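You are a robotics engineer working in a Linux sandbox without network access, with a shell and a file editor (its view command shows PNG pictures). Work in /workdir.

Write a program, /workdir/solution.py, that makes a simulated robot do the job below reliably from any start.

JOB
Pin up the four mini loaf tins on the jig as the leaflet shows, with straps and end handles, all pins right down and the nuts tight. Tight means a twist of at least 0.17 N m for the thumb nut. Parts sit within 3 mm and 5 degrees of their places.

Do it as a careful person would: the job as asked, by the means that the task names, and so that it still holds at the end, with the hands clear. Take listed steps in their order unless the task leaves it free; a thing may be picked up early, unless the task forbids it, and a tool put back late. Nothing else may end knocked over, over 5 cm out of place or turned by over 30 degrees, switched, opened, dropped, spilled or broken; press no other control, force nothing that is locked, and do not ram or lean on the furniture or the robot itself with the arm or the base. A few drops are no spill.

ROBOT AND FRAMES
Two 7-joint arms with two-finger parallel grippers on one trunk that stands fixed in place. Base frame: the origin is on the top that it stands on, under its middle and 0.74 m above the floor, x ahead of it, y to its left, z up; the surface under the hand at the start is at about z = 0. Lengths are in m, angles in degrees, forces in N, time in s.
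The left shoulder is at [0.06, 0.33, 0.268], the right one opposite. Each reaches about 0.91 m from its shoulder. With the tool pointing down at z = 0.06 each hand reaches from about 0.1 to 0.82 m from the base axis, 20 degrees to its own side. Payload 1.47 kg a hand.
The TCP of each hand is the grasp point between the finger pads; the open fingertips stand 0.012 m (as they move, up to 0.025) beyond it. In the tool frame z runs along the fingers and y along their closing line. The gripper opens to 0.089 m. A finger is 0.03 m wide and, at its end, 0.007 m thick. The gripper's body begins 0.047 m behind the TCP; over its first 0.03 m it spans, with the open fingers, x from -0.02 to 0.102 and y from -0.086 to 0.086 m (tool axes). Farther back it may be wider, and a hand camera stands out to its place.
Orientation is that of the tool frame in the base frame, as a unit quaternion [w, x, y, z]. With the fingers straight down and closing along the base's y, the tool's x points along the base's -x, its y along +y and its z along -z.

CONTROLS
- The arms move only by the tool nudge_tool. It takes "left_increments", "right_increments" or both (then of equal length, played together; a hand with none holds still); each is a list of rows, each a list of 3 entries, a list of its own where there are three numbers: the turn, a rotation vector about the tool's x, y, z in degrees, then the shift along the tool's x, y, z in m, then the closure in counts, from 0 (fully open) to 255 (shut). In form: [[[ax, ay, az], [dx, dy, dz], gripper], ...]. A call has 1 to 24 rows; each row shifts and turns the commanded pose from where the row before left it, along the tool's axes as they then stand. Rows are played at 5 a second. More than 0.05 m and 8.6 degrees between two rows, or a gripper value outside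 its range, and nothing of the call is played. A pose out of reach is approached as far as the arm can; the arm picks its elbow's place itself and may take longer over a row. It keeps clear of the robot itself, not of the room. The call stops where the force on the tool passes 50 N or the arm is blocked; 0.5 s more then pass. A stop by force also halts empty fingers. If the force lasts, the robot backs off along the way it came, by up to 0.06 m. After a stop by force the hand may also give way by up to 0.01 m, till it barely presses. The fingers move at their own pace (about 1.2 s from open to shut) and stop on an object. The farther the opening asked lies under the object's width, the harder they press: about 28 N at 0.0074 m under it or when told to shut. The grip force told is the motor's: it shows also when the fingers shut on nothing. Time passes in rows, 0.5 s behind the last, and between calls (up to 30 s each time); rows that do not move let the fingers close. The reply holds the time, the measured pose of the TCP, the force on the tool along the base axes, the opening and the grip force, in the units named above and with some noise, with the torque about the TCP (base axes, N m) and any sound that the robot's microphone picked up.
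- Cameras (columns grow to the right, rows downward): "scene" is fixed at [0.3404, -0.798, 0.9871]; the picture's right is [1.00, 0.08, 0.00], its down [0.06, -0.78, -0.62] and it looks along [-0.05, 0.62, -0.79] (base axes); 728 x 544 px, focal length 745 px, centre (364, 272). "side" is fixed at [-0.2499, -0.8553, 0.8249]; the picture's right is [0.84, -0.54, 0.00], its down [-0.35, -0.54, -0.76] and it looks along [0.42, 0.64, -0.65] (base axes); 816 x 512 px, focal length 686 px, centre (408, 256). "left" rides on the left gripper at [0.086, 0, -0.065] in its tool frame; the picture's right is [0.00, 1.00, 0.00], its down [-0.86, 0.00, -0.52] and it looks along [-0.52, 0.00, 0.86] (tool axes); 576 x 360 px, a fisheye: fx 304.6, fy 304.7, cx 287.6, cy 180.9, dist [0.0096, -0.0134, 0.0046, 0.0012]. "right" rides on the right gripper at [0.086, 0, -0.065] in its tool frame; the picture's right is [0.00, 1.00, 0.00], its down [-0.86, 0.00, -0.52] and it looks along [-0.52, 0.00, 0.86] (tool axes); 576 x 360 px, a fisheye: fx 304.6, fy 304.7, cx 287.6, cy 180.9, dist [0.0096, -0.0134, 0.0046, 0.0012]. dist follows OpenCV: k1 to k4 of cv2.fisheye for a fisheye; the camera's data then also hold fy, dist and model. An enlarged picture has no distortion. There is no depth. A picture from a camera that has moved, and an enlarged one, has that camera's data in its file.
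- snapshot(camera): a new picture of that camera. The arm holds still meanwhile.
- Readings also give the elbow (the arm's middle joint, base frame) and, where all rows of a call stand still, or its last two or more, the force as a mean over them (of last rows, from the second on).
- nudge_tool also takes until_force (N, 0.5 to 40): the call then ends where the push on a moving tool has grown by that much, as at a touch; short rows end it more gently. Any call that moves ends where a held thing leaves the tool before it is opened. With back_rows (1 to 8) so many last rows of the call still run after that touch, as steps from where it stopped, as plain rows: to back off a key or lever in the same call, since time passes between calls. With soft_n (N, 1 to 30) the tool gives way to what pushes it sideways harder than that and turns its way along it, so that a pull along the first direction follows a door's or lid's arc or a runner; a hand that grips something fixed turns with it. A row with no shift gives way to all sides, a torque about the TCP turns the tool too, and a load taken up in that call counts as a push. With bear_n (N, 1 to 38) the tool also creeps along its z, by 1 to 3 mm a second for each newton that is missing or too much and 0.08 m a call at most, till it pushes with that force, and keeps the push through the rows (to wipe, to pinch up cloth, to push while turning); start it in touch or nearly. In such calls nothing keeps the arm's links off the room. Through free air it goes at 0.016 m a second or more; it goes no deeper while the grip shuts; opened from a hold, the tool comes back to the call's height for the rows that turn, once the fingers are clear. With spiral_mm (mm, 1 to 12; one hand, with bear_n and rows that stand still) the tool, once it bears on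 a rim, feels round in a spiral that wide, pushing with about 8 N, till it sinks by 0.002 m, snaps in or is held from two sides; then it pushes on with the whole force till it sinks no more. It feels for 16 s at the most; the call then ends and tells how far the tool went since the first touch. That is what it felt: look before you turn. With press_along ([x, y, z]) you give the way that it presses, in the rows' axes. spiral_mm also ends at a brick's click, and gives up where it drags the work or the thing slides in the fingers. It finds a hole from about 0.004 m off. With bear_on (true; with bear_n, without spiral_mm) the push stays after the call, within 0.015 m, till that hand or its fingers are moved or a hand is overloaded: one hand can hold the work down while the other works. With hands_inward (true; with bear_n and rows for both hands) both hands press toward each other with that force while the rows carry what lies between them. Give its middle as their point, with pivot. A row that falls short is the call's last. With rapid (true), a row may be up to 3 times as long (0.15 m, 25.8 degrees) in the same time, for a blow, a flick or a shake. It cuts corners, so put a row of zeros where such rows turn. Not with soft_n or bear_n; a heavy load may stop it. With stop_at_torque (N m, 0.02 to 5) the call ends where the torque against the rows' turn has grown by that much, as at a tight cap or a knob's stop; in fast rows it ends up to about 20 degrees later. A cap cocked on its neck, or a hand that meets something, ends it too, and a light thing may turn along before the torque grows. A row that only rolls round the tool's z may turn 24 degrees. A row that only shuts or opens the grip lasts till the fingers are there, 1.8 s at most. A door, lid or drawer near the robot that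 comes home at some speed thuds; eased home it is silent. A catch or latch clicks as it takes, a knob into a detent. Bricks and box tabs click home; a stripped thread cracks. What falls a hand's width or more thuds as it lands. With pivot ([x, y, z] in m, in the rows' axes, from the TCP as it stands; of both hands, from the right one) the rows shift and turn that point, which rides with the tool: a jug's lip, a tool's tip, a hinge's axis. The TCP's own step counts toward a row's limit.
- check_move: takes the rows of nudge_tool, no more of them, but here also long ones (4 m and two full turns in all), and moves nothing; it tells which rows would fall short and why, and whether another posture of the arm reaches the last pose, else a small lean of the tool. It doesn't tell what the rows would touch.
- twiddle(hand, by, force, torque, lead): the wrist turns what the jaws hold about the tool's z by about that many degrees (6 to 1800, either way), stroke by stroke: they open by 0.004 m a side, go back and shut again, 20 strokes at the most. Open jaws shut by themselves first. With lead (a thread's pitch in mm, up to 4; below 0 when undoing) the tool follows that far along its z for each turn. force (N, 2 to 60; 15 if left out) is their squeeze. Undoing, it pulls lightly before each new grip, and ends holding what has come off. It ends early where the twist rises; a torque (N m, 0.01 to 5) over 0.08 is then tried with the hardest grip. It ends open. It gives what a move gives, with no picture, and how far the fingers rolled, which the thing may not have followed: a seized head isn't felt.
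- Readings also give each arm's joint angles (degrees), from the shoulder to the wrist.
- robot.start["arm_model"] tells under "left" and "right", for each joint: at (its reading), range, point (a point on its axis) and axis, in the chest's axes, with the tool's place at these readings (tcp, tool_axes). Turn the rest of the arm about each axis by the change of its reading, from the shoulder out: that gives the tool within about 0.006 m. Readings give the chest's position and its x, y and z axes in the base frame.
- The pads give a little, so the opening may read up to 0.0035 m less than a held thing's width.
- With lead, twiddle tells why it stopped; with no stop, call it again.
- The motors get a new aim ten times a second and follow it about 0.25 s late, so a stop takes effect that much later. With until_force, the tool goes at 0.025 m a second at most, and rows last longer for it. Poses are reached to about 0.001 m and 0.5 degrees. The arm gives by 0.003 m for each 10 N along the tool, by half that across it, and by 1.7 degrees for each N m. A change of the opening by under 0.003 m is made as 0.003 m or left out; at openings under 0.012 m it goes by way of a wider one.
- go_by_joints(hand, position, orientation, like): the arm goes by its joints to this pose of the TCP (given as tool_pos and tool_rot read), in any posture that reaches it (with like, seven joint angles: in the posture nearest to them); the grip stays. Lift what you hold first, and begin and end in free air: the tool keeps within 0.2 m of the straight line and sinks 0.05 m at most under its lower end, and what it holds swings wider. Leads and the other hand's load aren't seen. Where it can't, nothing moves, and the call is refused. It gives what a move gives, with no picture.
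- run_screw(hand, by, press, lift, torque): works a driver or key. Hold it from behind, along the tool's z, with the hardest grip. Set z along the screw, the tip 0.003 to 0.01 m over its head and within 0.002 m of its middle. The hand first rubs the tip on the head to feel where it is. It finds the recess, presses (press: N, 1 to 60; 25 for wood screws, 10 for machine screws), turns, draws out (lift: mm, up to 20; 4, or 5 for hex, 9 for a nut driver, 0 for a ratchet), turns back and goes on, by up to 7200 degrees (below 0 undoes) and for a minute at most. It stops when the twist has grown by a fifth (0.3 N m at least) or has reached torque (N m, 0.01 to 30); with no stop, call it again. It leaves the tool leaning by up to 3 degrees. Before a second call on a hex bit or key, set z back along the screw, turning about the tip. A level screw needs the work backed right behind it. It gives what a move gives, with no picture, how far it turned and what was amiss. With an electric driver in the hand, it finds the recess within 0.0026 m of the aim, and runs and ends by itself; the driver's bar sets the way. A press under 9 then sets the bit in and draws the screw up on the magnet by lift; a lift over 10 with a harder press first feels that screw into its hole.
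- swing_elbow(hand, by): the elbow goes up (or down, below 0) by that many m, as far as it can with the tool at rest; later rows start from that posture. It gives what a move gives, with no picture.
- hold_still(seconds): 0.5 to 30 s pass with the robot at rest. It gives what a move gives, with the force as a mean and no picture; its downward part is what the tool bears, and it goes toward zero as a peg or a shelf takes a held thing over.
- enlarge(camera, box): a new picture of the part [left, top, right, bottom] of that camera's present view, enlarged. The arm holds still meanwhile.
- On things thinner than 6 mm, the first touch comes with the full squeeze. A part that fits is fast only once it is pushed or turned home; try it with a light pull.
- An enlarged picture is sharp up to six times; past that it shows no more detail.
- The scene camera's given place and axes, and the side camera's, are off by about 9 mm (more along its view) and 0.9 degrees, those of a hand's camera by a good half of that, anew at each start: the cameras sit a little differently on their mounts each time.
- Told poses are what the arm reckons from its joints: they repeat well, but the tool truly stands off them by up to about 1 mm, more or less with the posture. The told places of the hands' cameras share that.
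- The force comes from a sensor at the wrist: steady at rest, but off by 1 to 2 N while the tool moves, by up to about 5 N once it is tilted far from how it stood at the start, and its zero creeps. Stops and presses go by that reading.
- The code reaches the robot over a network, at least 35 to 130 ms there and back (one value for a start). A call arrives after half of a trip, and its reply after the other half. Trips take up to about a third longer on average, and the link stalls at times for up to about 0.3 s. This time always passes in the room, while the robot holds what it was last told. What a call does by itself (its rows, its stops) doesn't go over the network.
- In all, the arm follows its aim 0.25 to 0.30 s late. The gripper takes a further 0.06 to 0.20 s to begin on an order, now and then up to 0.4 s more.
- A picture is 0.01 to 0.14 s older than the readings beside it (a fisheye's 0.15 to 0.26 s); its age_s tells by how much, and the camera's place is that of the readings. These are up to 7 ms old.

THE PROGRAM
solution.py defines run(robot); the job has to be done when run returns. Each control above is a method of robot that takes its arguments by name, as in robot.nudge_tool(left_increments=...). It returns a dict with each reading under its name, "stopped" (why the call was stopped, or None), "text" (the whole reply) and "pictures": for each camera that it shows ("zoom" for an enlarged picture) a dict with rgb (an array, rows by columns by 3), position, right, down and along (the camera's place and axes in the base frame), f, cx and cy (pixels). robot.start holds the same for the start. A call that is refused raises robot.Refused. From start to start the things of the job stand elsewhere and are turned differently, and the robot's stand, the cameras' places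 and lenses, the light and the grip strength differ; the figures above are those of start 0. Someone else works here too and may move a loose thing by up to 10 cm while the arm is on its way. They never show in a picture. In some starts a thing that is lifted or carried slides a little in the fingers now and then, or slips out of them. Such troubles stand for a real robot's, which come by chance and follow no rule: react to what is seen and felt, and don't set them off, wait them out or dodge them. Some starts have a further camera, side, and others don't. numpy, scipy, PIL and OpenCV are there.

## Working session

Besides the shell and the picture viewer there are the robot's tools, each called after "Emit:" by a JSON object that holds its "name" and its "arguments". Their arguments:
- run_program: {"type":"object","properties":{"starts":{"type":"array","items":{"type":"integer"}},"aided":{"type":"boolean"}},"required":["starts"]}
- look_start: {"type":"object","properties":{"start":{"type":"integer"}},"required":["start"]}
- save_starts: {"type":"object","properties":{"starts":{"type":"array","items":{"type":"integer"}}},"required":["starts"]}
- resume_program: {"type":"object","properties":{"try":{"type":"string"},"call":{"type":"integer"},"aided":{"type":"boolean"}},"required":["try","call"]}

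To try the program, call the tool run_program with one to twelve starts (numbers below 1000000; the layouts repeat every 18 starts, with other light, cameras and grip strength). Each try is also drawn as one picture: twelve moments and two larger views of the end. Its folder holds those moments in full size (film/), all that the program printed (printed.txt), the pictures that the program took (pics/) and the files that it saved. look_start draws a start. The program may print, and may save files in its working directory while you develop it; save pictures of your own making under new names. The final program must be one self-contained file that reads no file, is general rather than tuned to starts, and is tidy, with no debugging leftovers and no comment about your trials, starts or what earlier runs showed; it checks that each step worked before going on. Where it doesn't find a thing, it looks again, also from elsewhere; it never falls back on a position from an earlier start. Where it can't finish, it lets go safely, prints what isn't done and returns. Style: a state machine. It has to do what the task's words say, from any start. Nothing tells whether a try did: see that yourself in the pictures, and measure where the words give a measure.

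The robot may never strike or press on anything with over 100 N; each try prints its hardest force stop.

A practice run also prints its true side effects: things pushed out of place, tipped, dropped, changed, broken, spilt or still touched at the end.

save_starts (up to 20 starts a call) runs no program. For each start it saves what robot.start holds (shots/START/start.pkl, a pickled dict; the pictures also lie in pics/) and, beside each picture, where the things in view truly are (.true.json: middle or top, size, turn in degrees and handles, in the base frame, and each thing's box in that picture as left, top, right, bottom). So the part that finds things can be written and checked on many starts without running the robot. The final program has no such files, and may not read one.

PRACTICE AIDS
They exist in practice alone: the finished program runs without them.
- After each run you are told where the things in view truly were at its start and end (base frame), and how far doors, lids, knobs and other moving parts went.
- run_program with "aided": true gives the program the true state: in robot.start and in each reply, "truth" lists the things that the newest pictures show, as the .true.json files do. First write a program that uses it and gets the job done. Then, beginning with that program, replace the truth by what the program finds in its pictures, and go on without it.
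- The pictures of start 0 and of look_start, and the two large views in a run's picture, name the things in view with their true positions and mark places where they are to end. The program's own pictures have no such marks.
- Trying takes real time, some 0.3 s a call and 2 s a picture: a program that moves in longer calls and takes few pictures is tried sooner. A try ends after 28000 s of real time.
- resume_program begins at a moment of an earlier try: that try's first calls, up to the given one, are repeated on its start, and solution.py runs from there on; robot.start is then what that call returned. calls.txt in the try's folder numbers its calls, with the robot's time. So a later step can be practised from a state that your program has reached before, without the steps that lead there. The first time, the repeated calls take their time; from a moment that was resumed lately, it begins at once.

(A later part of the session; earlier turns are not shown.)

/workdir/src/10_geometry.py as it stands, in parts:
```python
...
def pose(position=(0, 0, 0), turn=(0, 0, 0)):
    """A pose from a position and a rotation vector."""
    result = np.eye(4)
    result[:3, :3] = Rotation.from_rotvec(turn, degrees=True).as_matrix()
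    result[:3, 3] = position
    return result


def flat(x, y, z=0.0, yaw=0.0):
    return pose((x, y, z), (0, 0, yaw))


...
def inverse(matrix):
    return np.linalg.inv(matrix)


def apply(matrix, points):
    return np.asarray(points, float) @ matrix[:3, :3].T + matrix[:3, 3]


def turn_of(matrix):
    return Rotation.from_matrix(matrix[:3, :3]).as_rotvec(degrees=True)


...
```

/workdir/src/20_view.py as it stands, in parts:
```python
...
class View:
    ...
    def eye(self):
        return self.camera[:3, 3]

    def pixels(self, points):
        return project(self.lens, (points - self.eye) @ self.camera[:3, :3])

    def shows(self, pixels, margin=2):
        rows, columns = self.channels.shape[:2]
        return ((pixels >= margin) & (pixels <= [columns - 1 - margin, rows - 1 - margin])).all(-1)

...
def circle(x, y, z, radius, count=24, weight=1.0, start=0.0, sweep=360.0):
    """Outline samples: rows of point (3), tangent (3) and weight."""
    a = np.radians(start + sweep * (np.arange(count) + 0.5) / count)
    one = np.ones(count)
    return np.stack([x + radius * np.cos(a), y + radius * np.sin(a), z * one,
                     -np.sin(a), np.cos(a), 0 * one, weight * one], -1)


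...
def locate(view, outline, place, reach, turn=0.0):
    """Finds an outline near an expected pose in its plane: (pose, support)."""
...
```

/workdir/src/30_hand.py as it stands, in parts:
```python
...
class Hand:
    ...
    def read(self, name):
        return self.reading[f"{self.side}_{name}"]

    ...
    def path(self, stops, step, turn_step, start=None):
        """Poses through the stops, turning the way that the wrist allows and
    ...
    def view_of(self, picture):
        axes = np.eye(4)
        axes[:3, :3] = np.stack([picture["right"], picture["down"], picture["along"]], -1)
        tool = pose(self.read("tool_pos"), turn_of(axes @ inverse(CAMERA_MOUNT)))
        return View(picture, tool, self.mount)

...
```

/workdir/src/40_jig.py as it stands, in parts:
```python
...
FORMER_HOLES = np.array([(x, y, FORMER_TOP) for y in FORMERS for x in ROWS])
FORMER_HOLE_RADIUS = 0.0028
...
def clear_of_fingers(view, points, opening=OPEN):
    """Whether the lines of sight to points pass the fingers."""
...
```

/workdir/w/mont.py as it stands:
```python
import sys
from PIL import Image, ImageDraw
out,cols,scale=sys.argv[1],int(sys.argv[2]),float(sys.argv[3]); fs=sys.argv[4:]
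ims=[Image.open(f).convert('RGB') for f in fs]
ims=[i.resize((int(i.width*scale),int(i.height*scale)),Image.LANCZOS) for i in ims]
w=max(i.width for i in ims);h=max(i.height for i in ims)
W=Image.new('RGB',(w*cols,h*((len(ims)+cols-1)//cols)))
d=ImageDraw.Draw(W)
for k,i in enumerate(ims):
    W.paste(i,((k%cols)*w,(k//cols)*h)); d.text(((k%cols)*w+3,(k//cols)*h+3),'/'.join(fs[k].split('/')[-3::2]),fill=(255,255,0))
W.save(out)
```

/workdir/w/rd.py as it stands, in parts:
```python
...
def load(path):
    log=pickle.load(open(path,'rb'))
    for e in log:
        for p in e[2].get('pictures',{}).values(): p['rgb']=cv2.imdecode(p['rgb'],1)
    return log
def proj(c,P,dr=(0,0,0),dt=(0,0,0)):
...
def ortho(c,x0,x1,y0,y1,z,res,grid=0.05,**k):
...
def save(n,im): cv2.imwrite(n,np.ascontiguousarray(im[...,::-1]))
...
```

View /workdir/w/a.png

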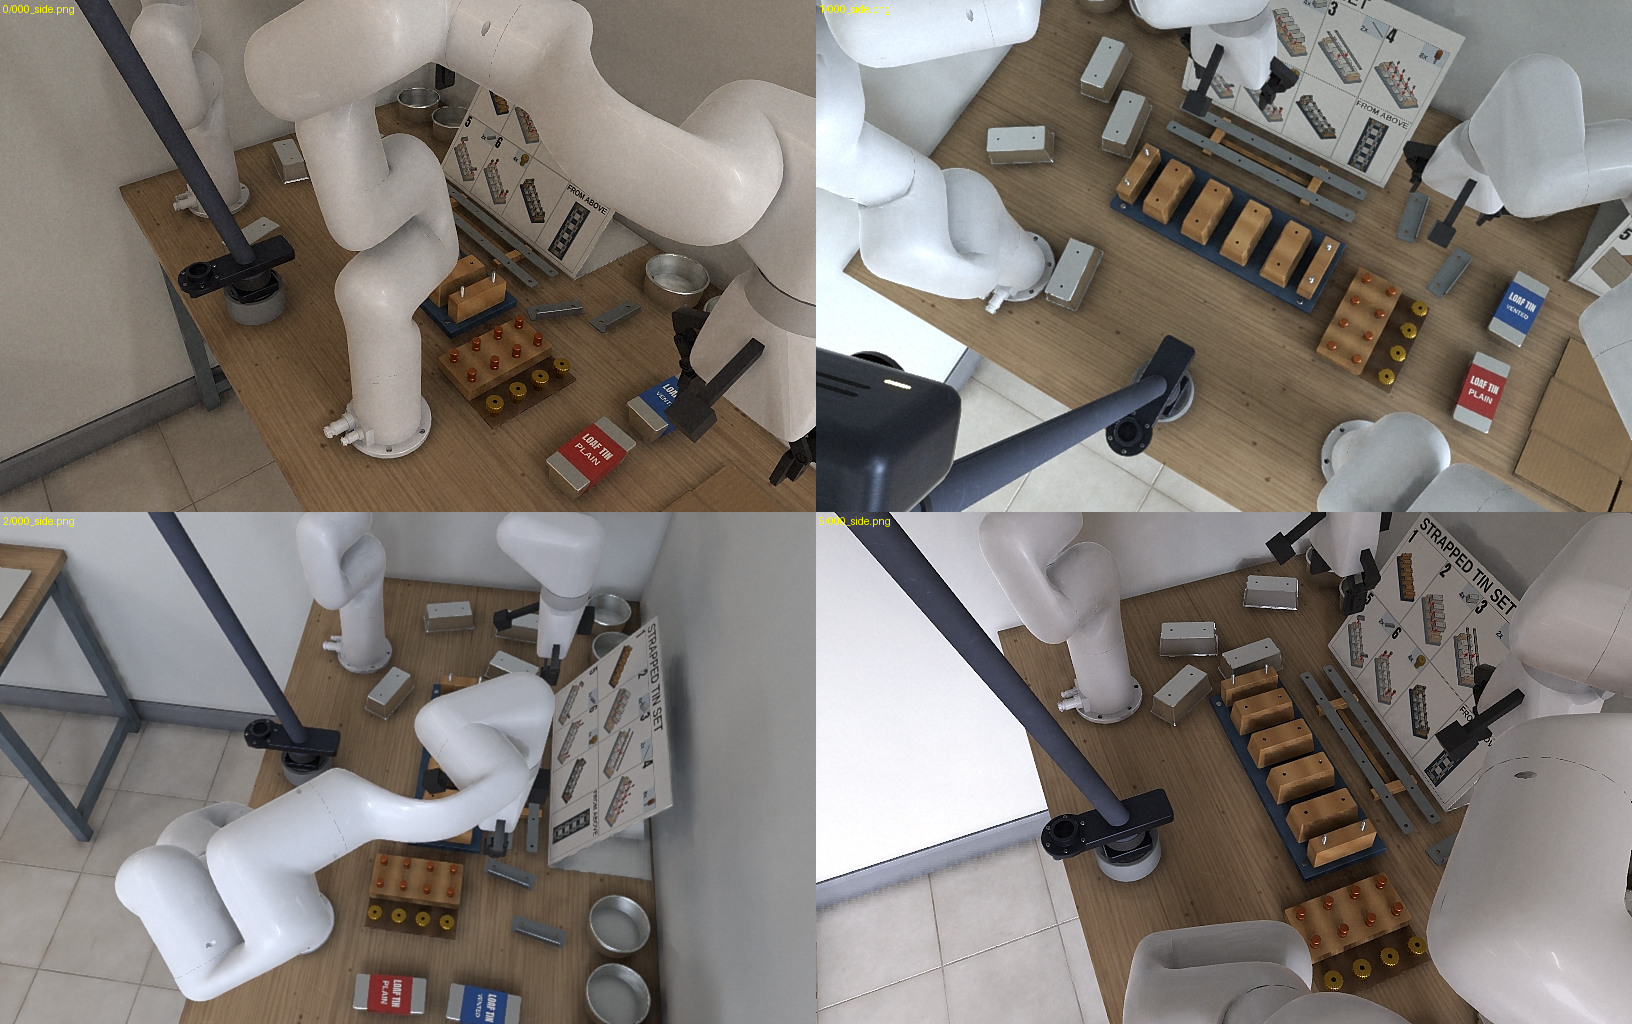

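```bash
cd /workdir; cat > w/t4.py <<'E'
import sys; sys.path.insert(0,'/workdir/w'); import rd, numpy as np
ims=[]
for s,y0 in ((1,.05),(0,-.05),(4,.25)):
    log=rd.load(f'runs/010_start{s}/log.pkl')
    p=[e[2]['pictures']['left'] for e in log if e[0]=='snapshot']
    ims.append(np.vstack([rd.ortho(q,-0.15,0.75,y0+0.1,y0+0.7,0,0.0013,grid=0.1) for q in p[:2]]))
rd.save('w/a.png',np.hstack([i[:920] for i in ims]))
E
python w/t4.py
```

```text
(no output)
```

View /workdir/w/a.png

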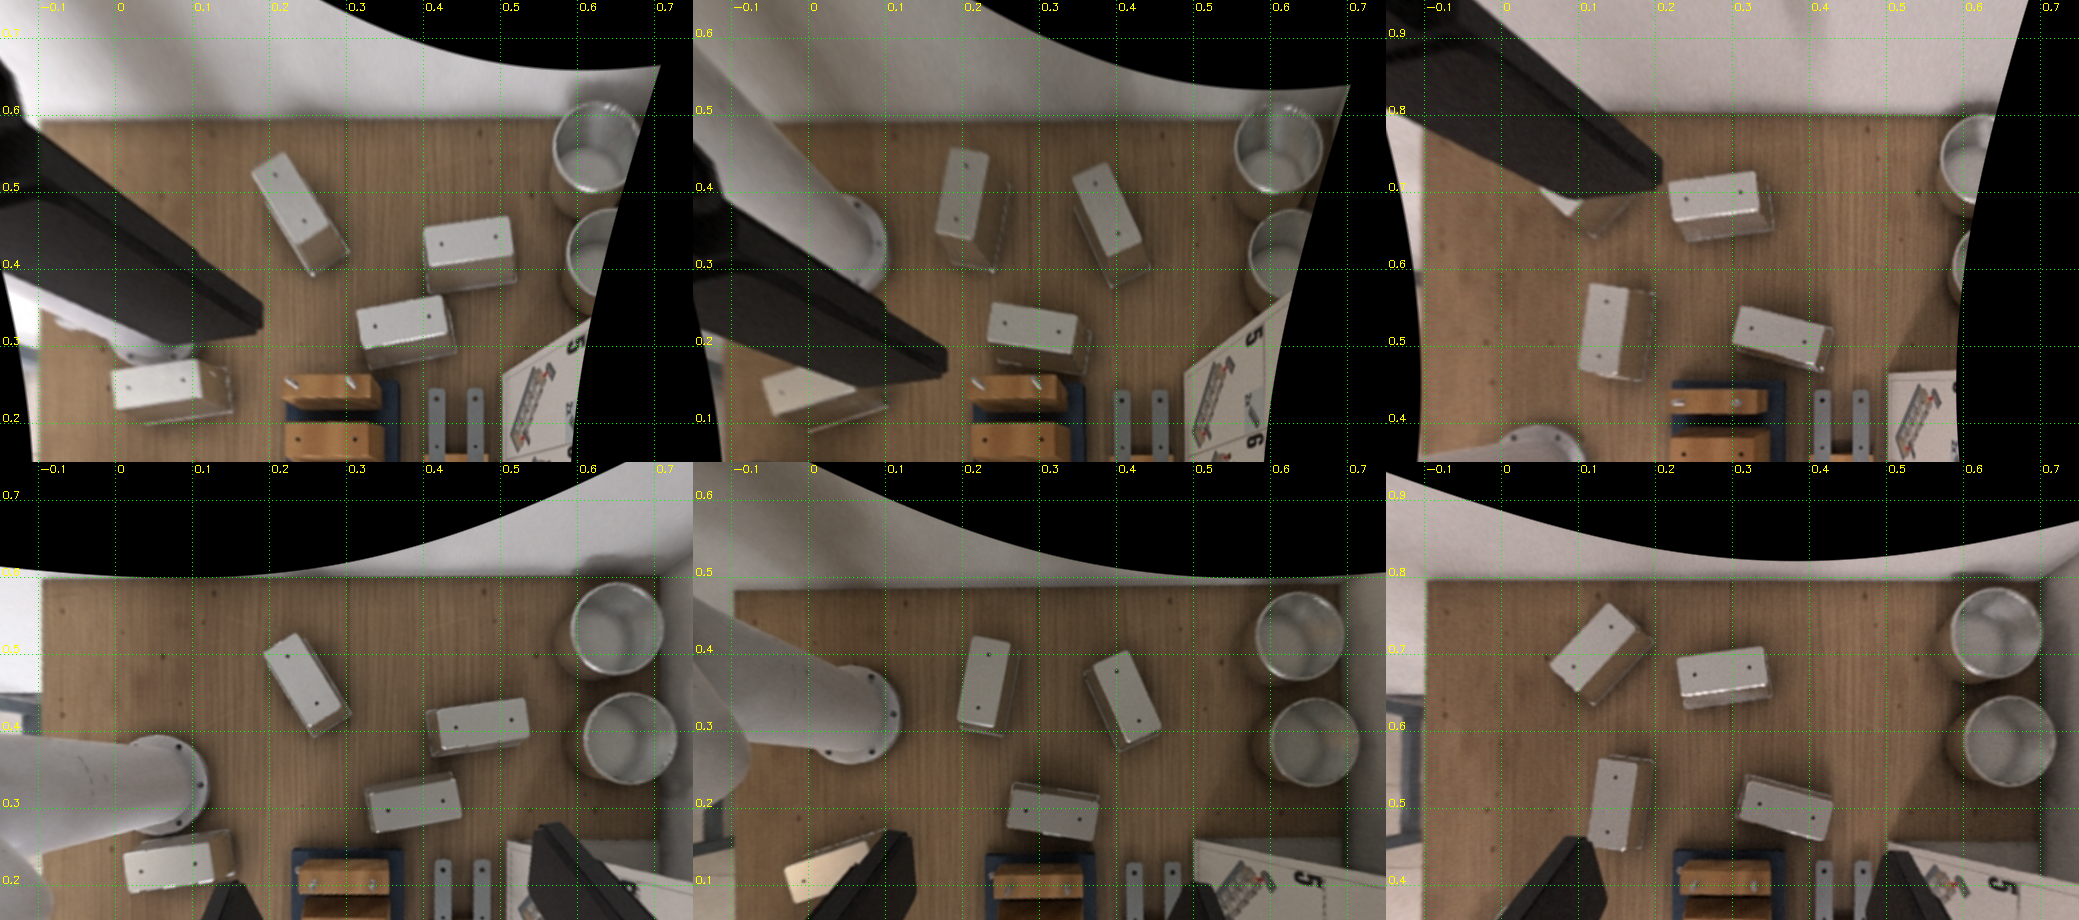

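```bash
cd /workdir; cat > w/t5.py <<'E'
import sys,pickle; sys.path.insert(0,'/workdir/w'); import rd, numpy as np, cv2
ims=[]
for s,cam in ((2,'side'),(1,'scene'),(0,'side'),(5,'scene')):
    d=pickle.load(open(f'shots/{s}/start.pkl','rb')); p=d['pictures'][cam]; im=p['rgb'].copy()
    for side in ('left','right'):
        am=d['arm_model'][side]; P=np.array(am['point'])+[0,0,.268]; A=np.array(am['axis'])
        uv=rd.proj(p,np.vstack([P,np.array(am['tcp'])+[0,0,.268]])).astype(int)
        cv2.polylines(im,[uv],False,(0,255,0),1)
        for j in (1,3,5):
            for t in np.arange(-.15,.151,.05):
                u=rd.proj(p,P[j]+t*A[j]).astype(int); cv2.circle(im,tuple(int(v) for v in u),3,(255,0,0) if t>0.01 else (0,0,255),-1)
    o=np.zeros((544,816,3),np.uint8); o[:im.shape[0],:im.shape[1]]=im; ims.append(o)
rd.save('w/a.png',np.vstack([np.hstack(ims[:2]),np.hstack(ims[2:])]))
E
python w/t5.py
```

```text
(no output)
```

View /workdir/w/a.png

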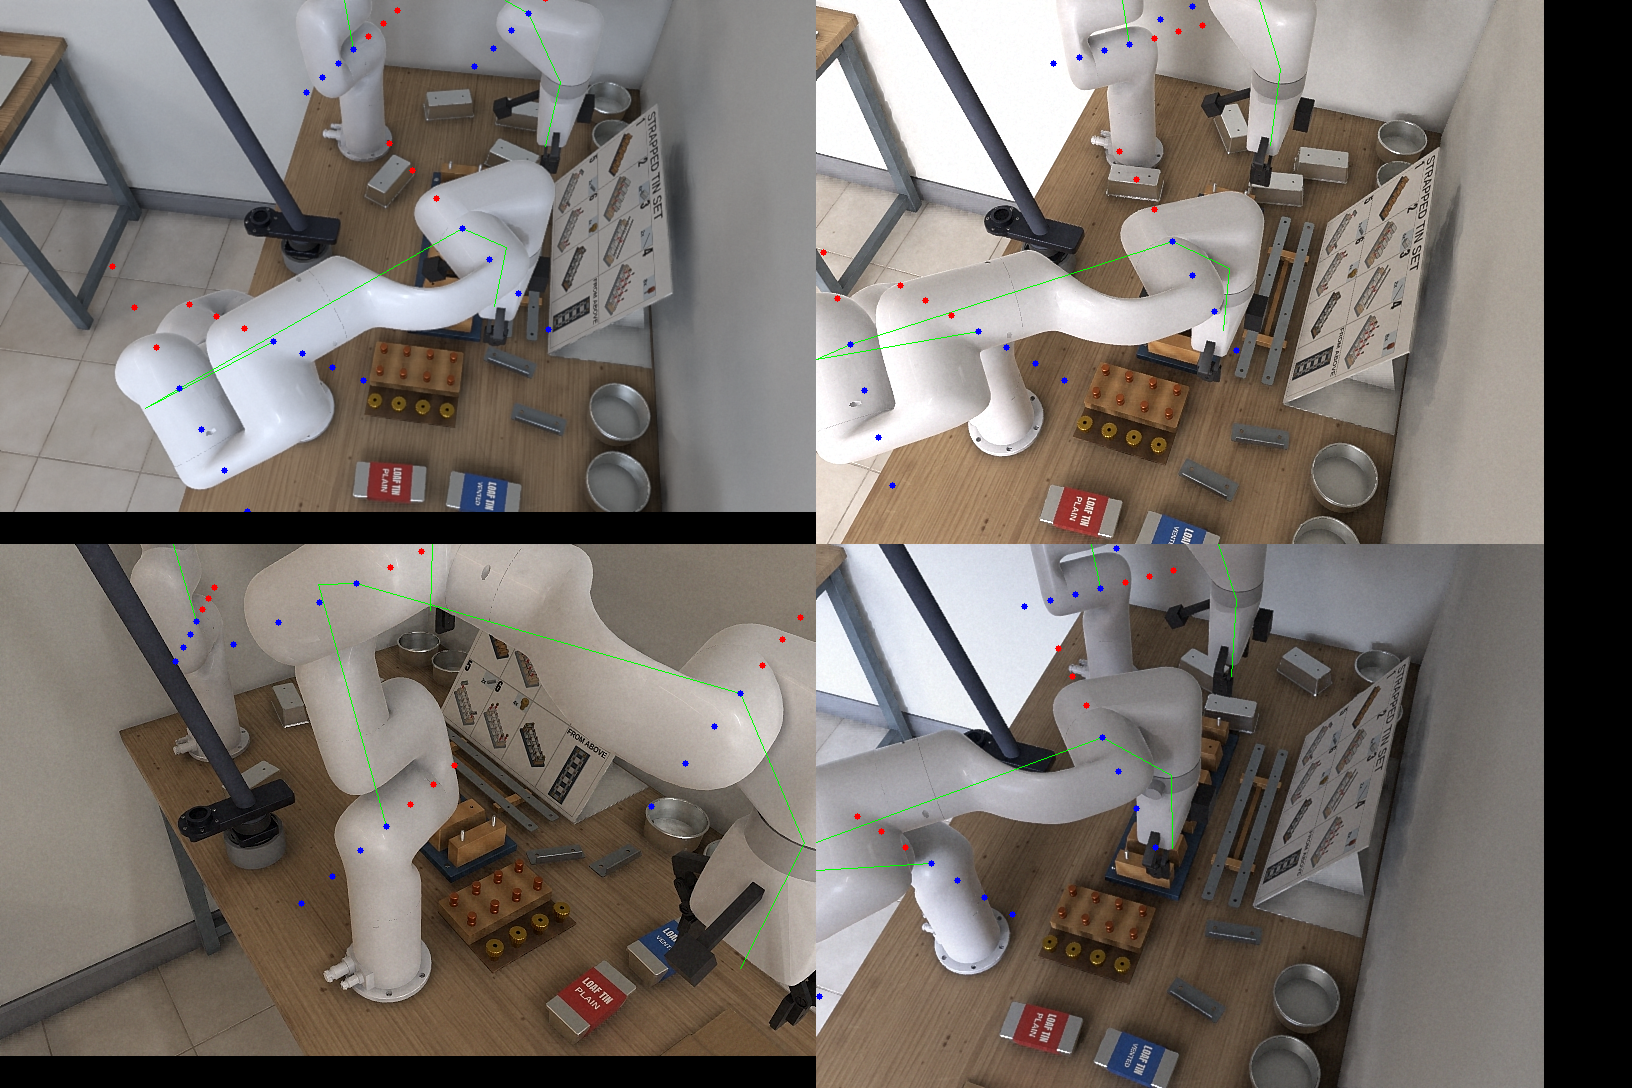

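```bash
cd /workdir; cat > w/t6.py <<'E'
import sys,glob; sys.path.insert(0,'/workdir/w'); import rd, numpy as np
for f in sorted(glob.glob('/workdir/src/[1-4]*.py')): exec(open(f).read())
def fk(am,q):
    P=np.array(am['point'],float)+[0,0,0.268]; A=np.array(am['axis'],float); T=np.eye(4); T[:3,:3]=np.array(am['tool_axes']).T; T[:3,3]=np.array(am['tcp'])+[0,0,.268]
    Rs=Rotation.from_rotvec(A*(np.array(q)-am['at'])[:,None],degrees=True).as_matrix()
    M=np.eye(4); Po=[];Ao=[]
    for i in range(7):
        Po.append(apply(M,P[i])); Ao.append(M[:3,:3]@A[i])
        S=np.eye(4); S[:3,:3]=Rs[i]; S[:3,3]=P[i]-Rs[i]@P[i]; M=M@S
    return np.array(Po),np.array(Ao),M@T
def step(am,q,goal,W):
    for _ in range(3):
        P,A,T=fk(am,q); J=np.vstack([np.cross(A,T[:3,3]-P).T,A.T])
        e=np.r_[goal[:3,3]-T[:3,3],np.radians(turn_of(goal@inverse(T)))]
        q=q+np.degrees(W*(J.T@np.linalg.solve(J*W@J.T+1e-5*np.eye(6),e)))
    return q
if __name__=='__main__':
  for s in (1,4,16):
    log=rd.load(f'runs/010_start{s}/log.pkl'); prev=log[0][2]
    for n,k,d,t in log[1:]:
        if n!='nudge_tool': continue
        side='left' if 'left_increments' in k else 'right'; am=log[0][2]['arm_model'][side]
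        q=np.array(prev[side+'_joint angles']); T=fk(am,q)[2]
        for r in k[side+'_increments']:
            T=T@pose(r[1],r[0]); q=step(am,q,T,np.ones(7))
        print(s,side,len(k[side+'_increments']),np.round(d[side+'_joint angles']),np.round(q-d[side+'_joint angles']),np.round(fk(am,q)[0][3]-d[side+'_elbow'],3))
        prev=d
E
python w/t6.py
```

```text
1 right 24 [ 22. -32. -15. 104.  -8. 107.   7.] [ 0.  0. -0. -0. -0. -0. -0.] [ 0.    -0.001 -0.   ]
1 left 24 [ 30. -19.   8. 117.  -3.  72.  31.] [-0. -0.  0.  0.  0. -0. -0.] [-0.001  0.    -0.001]
1 left 2 [ 28. -19.  10. 117.  -4.  72.  39.] [ 0.  0. -0. -0. -0.  1.  0.] [ 0.001 -0.001  0.   ]
1 left 17 [ 21. -12.  27. 144.   8.  47. 129.] [ 1.  0. -1. -0. -1. -0.  0.] [0.001 0.001 0.001]
1 left 16 [ 32. -12.  17. 146.   5.  45.  41.] [ 1.  0. -1.  0. -0. -0.  0.] [0.001 0.    0.   ]
1 left 16 [ 42. -12.   7. 145.   2.  47. -46.] [ 1. -0. -1.  0.  0. -0. -0.] [-0.     0.002  0.   ]
1 left 16 [  52.  -10.   -2.  146.   -1.   45. -134.] [ 1. -0. -1.  0. -1. -0.  0.] [-0.     0.001 -0.   ]
1 left 17 [  46.  -19.  -16.  155.   34.   43. -104.] [-2.  0.  3. -0.  1.  1. -0.] [-0.001 -0.004 -0.   ]
1 left 15 [ 20. -40.  35. 158.  24.  44.   7.] [-0. -0. -0. -0.  0.  0. -0.] [-0.    -0.     0.001]
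1 left 22 [-46. -51.  49. 130.   6.  89.  90.] [-1. -1.  0.  0.  0.  0. -0.] [ 0.    -0.004 -0.003]
1 left 24 [ 18. -93. -32. 160. -14.  88. -41.] [ 17.  -2.  -9.  -8.  -5.  13. -16.] [ 0.049  0.079 -0.015]
4 right 24 [  5. -31.  -5. 104.  -3. 106.  -0.] [ 2. -0. -1. -0. -1.  0.  1.] [ 0.001 -0.005 -0.   ]
4 left 24 [-16. -32.  -5. 128.   2.  73. -21.] [-0. -0.  0.  0.  0. -0. -0.] [ 0.    -0.002  0.   ]
4 left 1 [-16. -32.  -5. 128.   2.  73. -21.] [ 0.  0.  0.  0. -0. -0.  0.] [0. 0. 0.]
4 left 24 [  28.  -40.  -13.  166.  -10.   54. -127.] [-0.  0.  0. -0. -0.  0. -0.] [-0.    -0.001  0.   ]
4 left 1 [  28.  -40.  -13.  166.  -10.   54. -127.] [0. 0. 0. 0. 0. 0. 0.] [-0. -0.  0.]
4 left 15 [ 12. -38.   8. 166.   6.  51. -50.] [-1. -0.  1.  0.  1. -0. -1.] [-0.002 -0.003 -0.001]
4 left 16 [ -9. -44.  29. 165.  23.  57.  26.] [ 1.  1. -1. -0. -1. -0.  1.] [0.002 0.004 0.002]
4 left 16 [-28. -53.  48. 164.  41.  64. 102.] [ 0. -0. -0.  0. -0. -0. -0.] [ 0.    -0.001 -0.   ]
4 left 17 [ 14. -59.  45. 173.  12.  54.  78.] [ -7.  -7.  10.  -1.  13.   3. -10.] [-0.026 -0.032 -0.038]
4 left 15 [ 23. -73. -16. 175. -11.  64. -18.] [ 0. -0. -0. -0. -0.  0.  0.] [-0.     0.001 -0.001]
4 left 21 [-37. -45.  17. 145. -16.  66.  69.] [-0.  0. -0. -0. -0. -0.  0.] [-0.     0.001 -0.   ]
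4 left 17 [-14. -99. -50. 141. -33. 107. -56.] [ 1. -1.  0. -0. -1.  1.  1.] [-0.001  0.005 -0.005]
4 left 14 [ 46. -58. -50. 152. -22.  53. -41.] [ 0. -0. -0. -0. -0.  0.  0.] [-0.     0.001 -0.001]
4 left 12 [ 65.  -9. -22. 147. -11.  11.   8.] [ 1.  0. -1.  0. -2. -0.  2.] [0.001 0.    0.   ]
4 left 8 [ 70. -30. -12. 169. -19.  11.  13.] [-1. -0.  1. -0.  2.  0. -2.] [-0.002 -0.001  0.   ]
4 left 7 [ 72. -44. -12. 152. -15.  42.  11.] [ 0. -0. -0.  0. -0. -0. -0.] [ 0.     0.001 -0.001]
4 left 1 [ 71. -44. -12. 152. -15.  42.  11.] [ 0.  0.  0.  0. -0. -0.  0.] [ 0. -0.  0.]
4 left 19 [ 43. -36. -72. 147. -43.  55. -11.] [-0. -1.  0. -0. -1.  1.  1.] [-0.002  0.002 -0.001]
4 left 11 [ 35. -38. -86. 136. -47.  58. -13.] [-0.  0.  0.  0.  0. -0. -0.] [ 0.    -0.001  0.002]
4 left 18 [-10. -45. -57. 159. -31.  69.  46.] [-0.  1.  0. -0.  0. -0. -0.] [0.003 0.    0.003]
4 left 13 [  4. -44. -78. 142. -51.  61.   9.] [ 0. -1. -0.  0. -0.  0. -0.] [-0.003  0.    -0.003]
4 left 1 [  4. -44. -78. 142. -51.  61.   8.] [ 0.  0. -0. -0. -0. -0.  0.] [-0.     0.     0.001]
4 left 24 [50. 30. -5. 88.  3. 62. 61.] [-0. -0.  0. -0. -0. -0.  0.] [-0.  0. -0.]
4 left 4 [50. 34. -4. 92.  3. 54. 61.] [ 0.  0. -0. -0.  0.  0. -0.] [ 0.001 -0.001 -0.001]
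4 left 9 [ 45.  20.  -2. 113.   1.  47.  37.] [ 1. -0. -1.  0.  0. -0. -0.] [-0.001 -0.001 -0.   ]
16 right 24 [  2. -30.  -4. 104.  -2. 106.  -1.] [ 2. -0. -1. -0. -1.  0.  1.] [ 0.    -0.004  0.   ]
16 left 24 [-11. -33.  -8. 128.  -2.  73. -10.] [-1.  0.  1. -0.  0.  0. -0.] [ 0.001 -0.003  0.   ]
16 left 2 [ -9. -32. -10. 127.  -2.  73. -17.] [ 0. -0.  0.  0.  0. -0.  0.] [-0.003 -0.001 -0.001]
16 left 20 [   8.  -39.  -36.  161.  -27.   56. -113.] [ 0.  0. -0. -0.  0.  0. -0.] [0.    0.    0.001]
16 left 16 [-11. -35. -17. 164. -12.  50. -36.] [ 0.  0.  0.  0. -0.  0.  0.] [ 0.     0.001 -0.   ]
16 left 16 [-30. -35.   3. 163.   2.  52.  43.] [-0.  0.  0. -0.  0. -0. -0.] [ 0.    -0.     0.001]
16 left 16 [-49. -36.  24. 164.  18.  51. 121.] [ 1.  0. -1. -0. -1. -0.  1.] [-0.002  0.002  0.   ]
16 left 17 [-26. -49.  34. 172.  -4.  49.  88.] [-0. -0.  0.  0.  1. -0. -0.] [ 0.    -0.002 -0.001]
16 left 15 [-12. -70. -24. 172. -20.  62. -10.] [ 0. -0. -0.  0. -0.  0.  1.] [-0.002  0.002 -0.002]
16 left 12 [-25. -30. -29. 137. -25.  41.  18.] [ 0.  0. -0. -0.  0. -0. -0.] [0.001 0.    0.001]
16 left 9 [-34. -62. -54. 146. -31.  58. -31.] [-0. -0.  0.  0. -0. -0.  0.] [-0.001 -0.001 -0.   ]
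16 left 13 [ 15. -52. -48. 151. -16.  50. -45.] [-0. -0. -0. -0.  0.  0. -0.] [-0.001 -0.    -0.   ]
16 left 11 [ 28. -36.  -4. 169.  -6.  16.   4.] [ 1.  0. -1. -0. -2.  0.  1.] [0.003 0.001 0.001]
16 left 17 [ 75. -48. -63. 152. -14.  65. -99.] [-1.  1.  1.  0.  1. -1. -1.] [-0.002 -0.005  0.004]
16 left 7 [ 76. -48. -53. 130.  -7.  85. -92.] [-0. -0.  0.  0.  0.  0.  0.] [-0.     0.001 -0.   ]
16 left 1 [ 76. -48. -53. 130.  -7.  85. -92.] [ 0.  0.  0.  0.  0. -0.  0.] [0. 0. 0.]
16 left 24 [  7. -17. -44. 135. -16.  46.   9.] [ 1.  0. -0. -0. -1.  0.  1.] [ 0.     0.001 -0.001]
16 left 19 [-28.  54. -45.  68.  37.  72.  72.] [ 0.  1. -1. -0.  1.  1. -1.] [ 0.002  0.001 -0.002]
16 left 21 [-20.  20. -33. 114.  14.  50. -36.] [ 1.  0. -1.  0.  0. -0.  0.] [ 0.001 -0.002  0.   ]
16 left 21 [-21.  24. -54. 117.  25.  51.  49.] [-1. -0.  1. -0. -0.  0.  0.] [-0.002  0.001  0.001]
16 left 13 [-35. -45. -55. 160. -43.  58.  49.] [ 2. -1. -1. -0. -2.  1.  1.] [-0.008  0.002 -0.006]
16 left 1 [-35. -45. -55. 160. -43.  58.  49.] [ 0.  0. -0. -0.  0. -0.  0.] [-0. -0. -0.]
16 left 22 [ 34. -13. -19. 159. -19.  20.  25.] [ 1.  0. -1. -0. -1.  0.  1.] [ 0.002  0.001 -0.001]
16 left 11 [ 50.   4. -19. 135.   2.  41.  -1.] [ 1. -0. -1.  0.  0. -0. -0.] [-0.001  0.001 -0.   ]
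```

```bash
cd /workdir; python w/mont.py w/a.png 4 0.8 $(ls runs/010_start14/pics/*zoom.png | head -4) $(ls runs/010_start1/pics/*zoom.png | head -4); ls runs/010_start14/pics | grep png | tr '\n' ' '; cat > w/t7.py <<'E'
import sys,glob; sys.path.insert(0,'/workdir/w'); import rd
for f in sorted(glob.glob('/workdir/src/[1-4]*.py')): exec(open(f).read())
log=rd.load('runs/010_start14/log.pkl')
class R: start=log[0][2]
h=Hand(R,'left'); jig=flat(0.3068,0.0503,0,0)
for n,k,d,t in log:
    if 'left_tool_pos' in d: h.reading=d
    if n=='enlarge':
        v=h.view_of(d['pictures']['zoom'])
        near=[hole for hole in FORMER_HOLES if v.shows(v.pixels(apply(jig, hole)), 8) and clear_of_fingers(v, apply(jig, hole))]
        o=np.vstack([circle(*hole, FORMER_HOLE_RADIUS, 12) for hole in near])
        for yaw in (-1.5,0,1.5):
            p,s=locate(v,o,jig@flat(0,0,0,yaw),0.018,2); print(len(near),p[:2,3],round(s,2),[round(locate(v,circle(0,0,0,FORMER_HOLE_RADIUS),p@pose(x),0.0025)[1],2) for x in near])
E
python w/t7.py
```

```text
000_left.png 000_right.png 000_scene.png 000_side.png 006_left.png 010_zoom.png 013_zoom.png 017_zoom.png 020_zoom.png 024_zoom.png 027_zoom.png 031_left.png 6 [0.3099 0.0309] 0.2 [np.float64(0.34), np.float64(0.26), np.float64(0.22), np.float64(0.21), np.float64(0.19), np.float64(0.38)]
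6 [0.3001 0.0453] 0.17 [np.float64(0.2), np.float64(0.05), np.float64(0.01), np.float64(0.06), np.float64(0.96), np.float64(0.97)]
6 [0.2969 0.0321] 0.16 [np.float64(0.39), np.float64(0.33), np.float64(0.26), np.float64(0.26), np.float64(0.34), np.float64(0.21)]
8 [0.296 0.046] 0.15 [np.float64(0.19), np.float64(0.13), np.float64(0.13), np.float64(0.11), np.float64(0.88), np.float64(0.9), np.float64(0.1), np.float64(0.79)]
8 [0.2954 0.0555] 0.16 [np.float64(0.92), np.float64(0.94), np.float64(0.11), np.float64(-0.13), np.float64(0.17), np.float64(0.2), np.float64(0.24), np.float64(0.12)]
8 [0.2931 0.0545] 0.18 [np.float64(0.92), np.float64(0.96), np.float64(0.16), np.float64(0.93), np.float64(0.18), np.float64(0.09), np.float64(0.25), np.float64(0.15)]
6 [0.2977 0.0688] 0.15 [np.float64(0.14), np.float64(0.12), np.float64(0.36), np.float64(0.3), np.float64(0.29), np.float64(0.23)]
6 [0.3059 0.0659] 0.11 [np.float64(0.13), np.float64(0.33), np.float64(0.15), np.float64(0.27), np.float64(0.27), np.float64(0.21)]
6 [0.2892 0.0648] 0.2 [np.float64(0.16), np.float64(0.08), np.float64(0.28), np.float64(0.18), np.float64(0.38), np.float64(0.28)]
8 [0.3125 0.0389] 0.16 [np.float64(0.2), np.float64(0.39), np.float64(0.16), np.float64(0.33), np.float64(0.04), np.float64(0.25), np.float64(0.06), np.float64(0.3)]
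8 [0.3176 0.035 ] 0.16 [np.float64(0.14), np.float64(0.23), np.float64(0.1), np.float64(0.36), np.float64(0.14), np.float64(0.24), np.float64(0.06), np.float64(0.3)]
8 [0.3074 0.0455] 0.19 [np.float64(0.18), np.float64(0.27), np.float64(0.03), np.float64(0.19), np.float64(0.11), np.float64(0.21), np.float64(0.85), np.float64(0.76)]
8 [0.3064 0.0313] 0.14 [np.float64(0.0), np.float64(0.16), np.float64(0.13), np.float64(0.2), np.float64(0.19), np.float64(0.42), np.float64(0.2), np.float64(0.23)]
8 [0.306  0.0311] 0.13 [np.float64(0.0), np.float64(0.23), np.float64(0.13), np.float64(0.25), np.float64(0.19), np.float64(0.24), np.float64(0.2), np.float64(0.23)]
8 [0.3006 0.0562] 0.14 [np.float64(0.05), np.float64(0.16), np.float64(0.96), np.float64(0.96), np.float64(0.02), np.float64(0.01), np.float64(0.05), np.float64(0.11)]
8 [0.2969 0.0509] 0.11 [np.float64(0.96), np.float64(0.02), np.float64(0.96), np.float64(0.97), np.float64(0.93), np.float64(0.96), np.float64(0.1), np.float64(-0.02)]
8 [0.2958 0.0523] 0.14 [np.float64(0.96), np.float64(0.94), np.float64(0.97), np.float64(0.97), np.float64(0.92), np.float64(0.08), np.float64(0.1), np.float64(0.11)]
8 [0.2903 0.0543] 0.15 [np.float64(0.95), np.float64(0.95), np.float64(0.04), np.float64(0.76), np.float64(0.08), np.float64(0.1), np.float64(0.27), np.float64(0.12)]
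```

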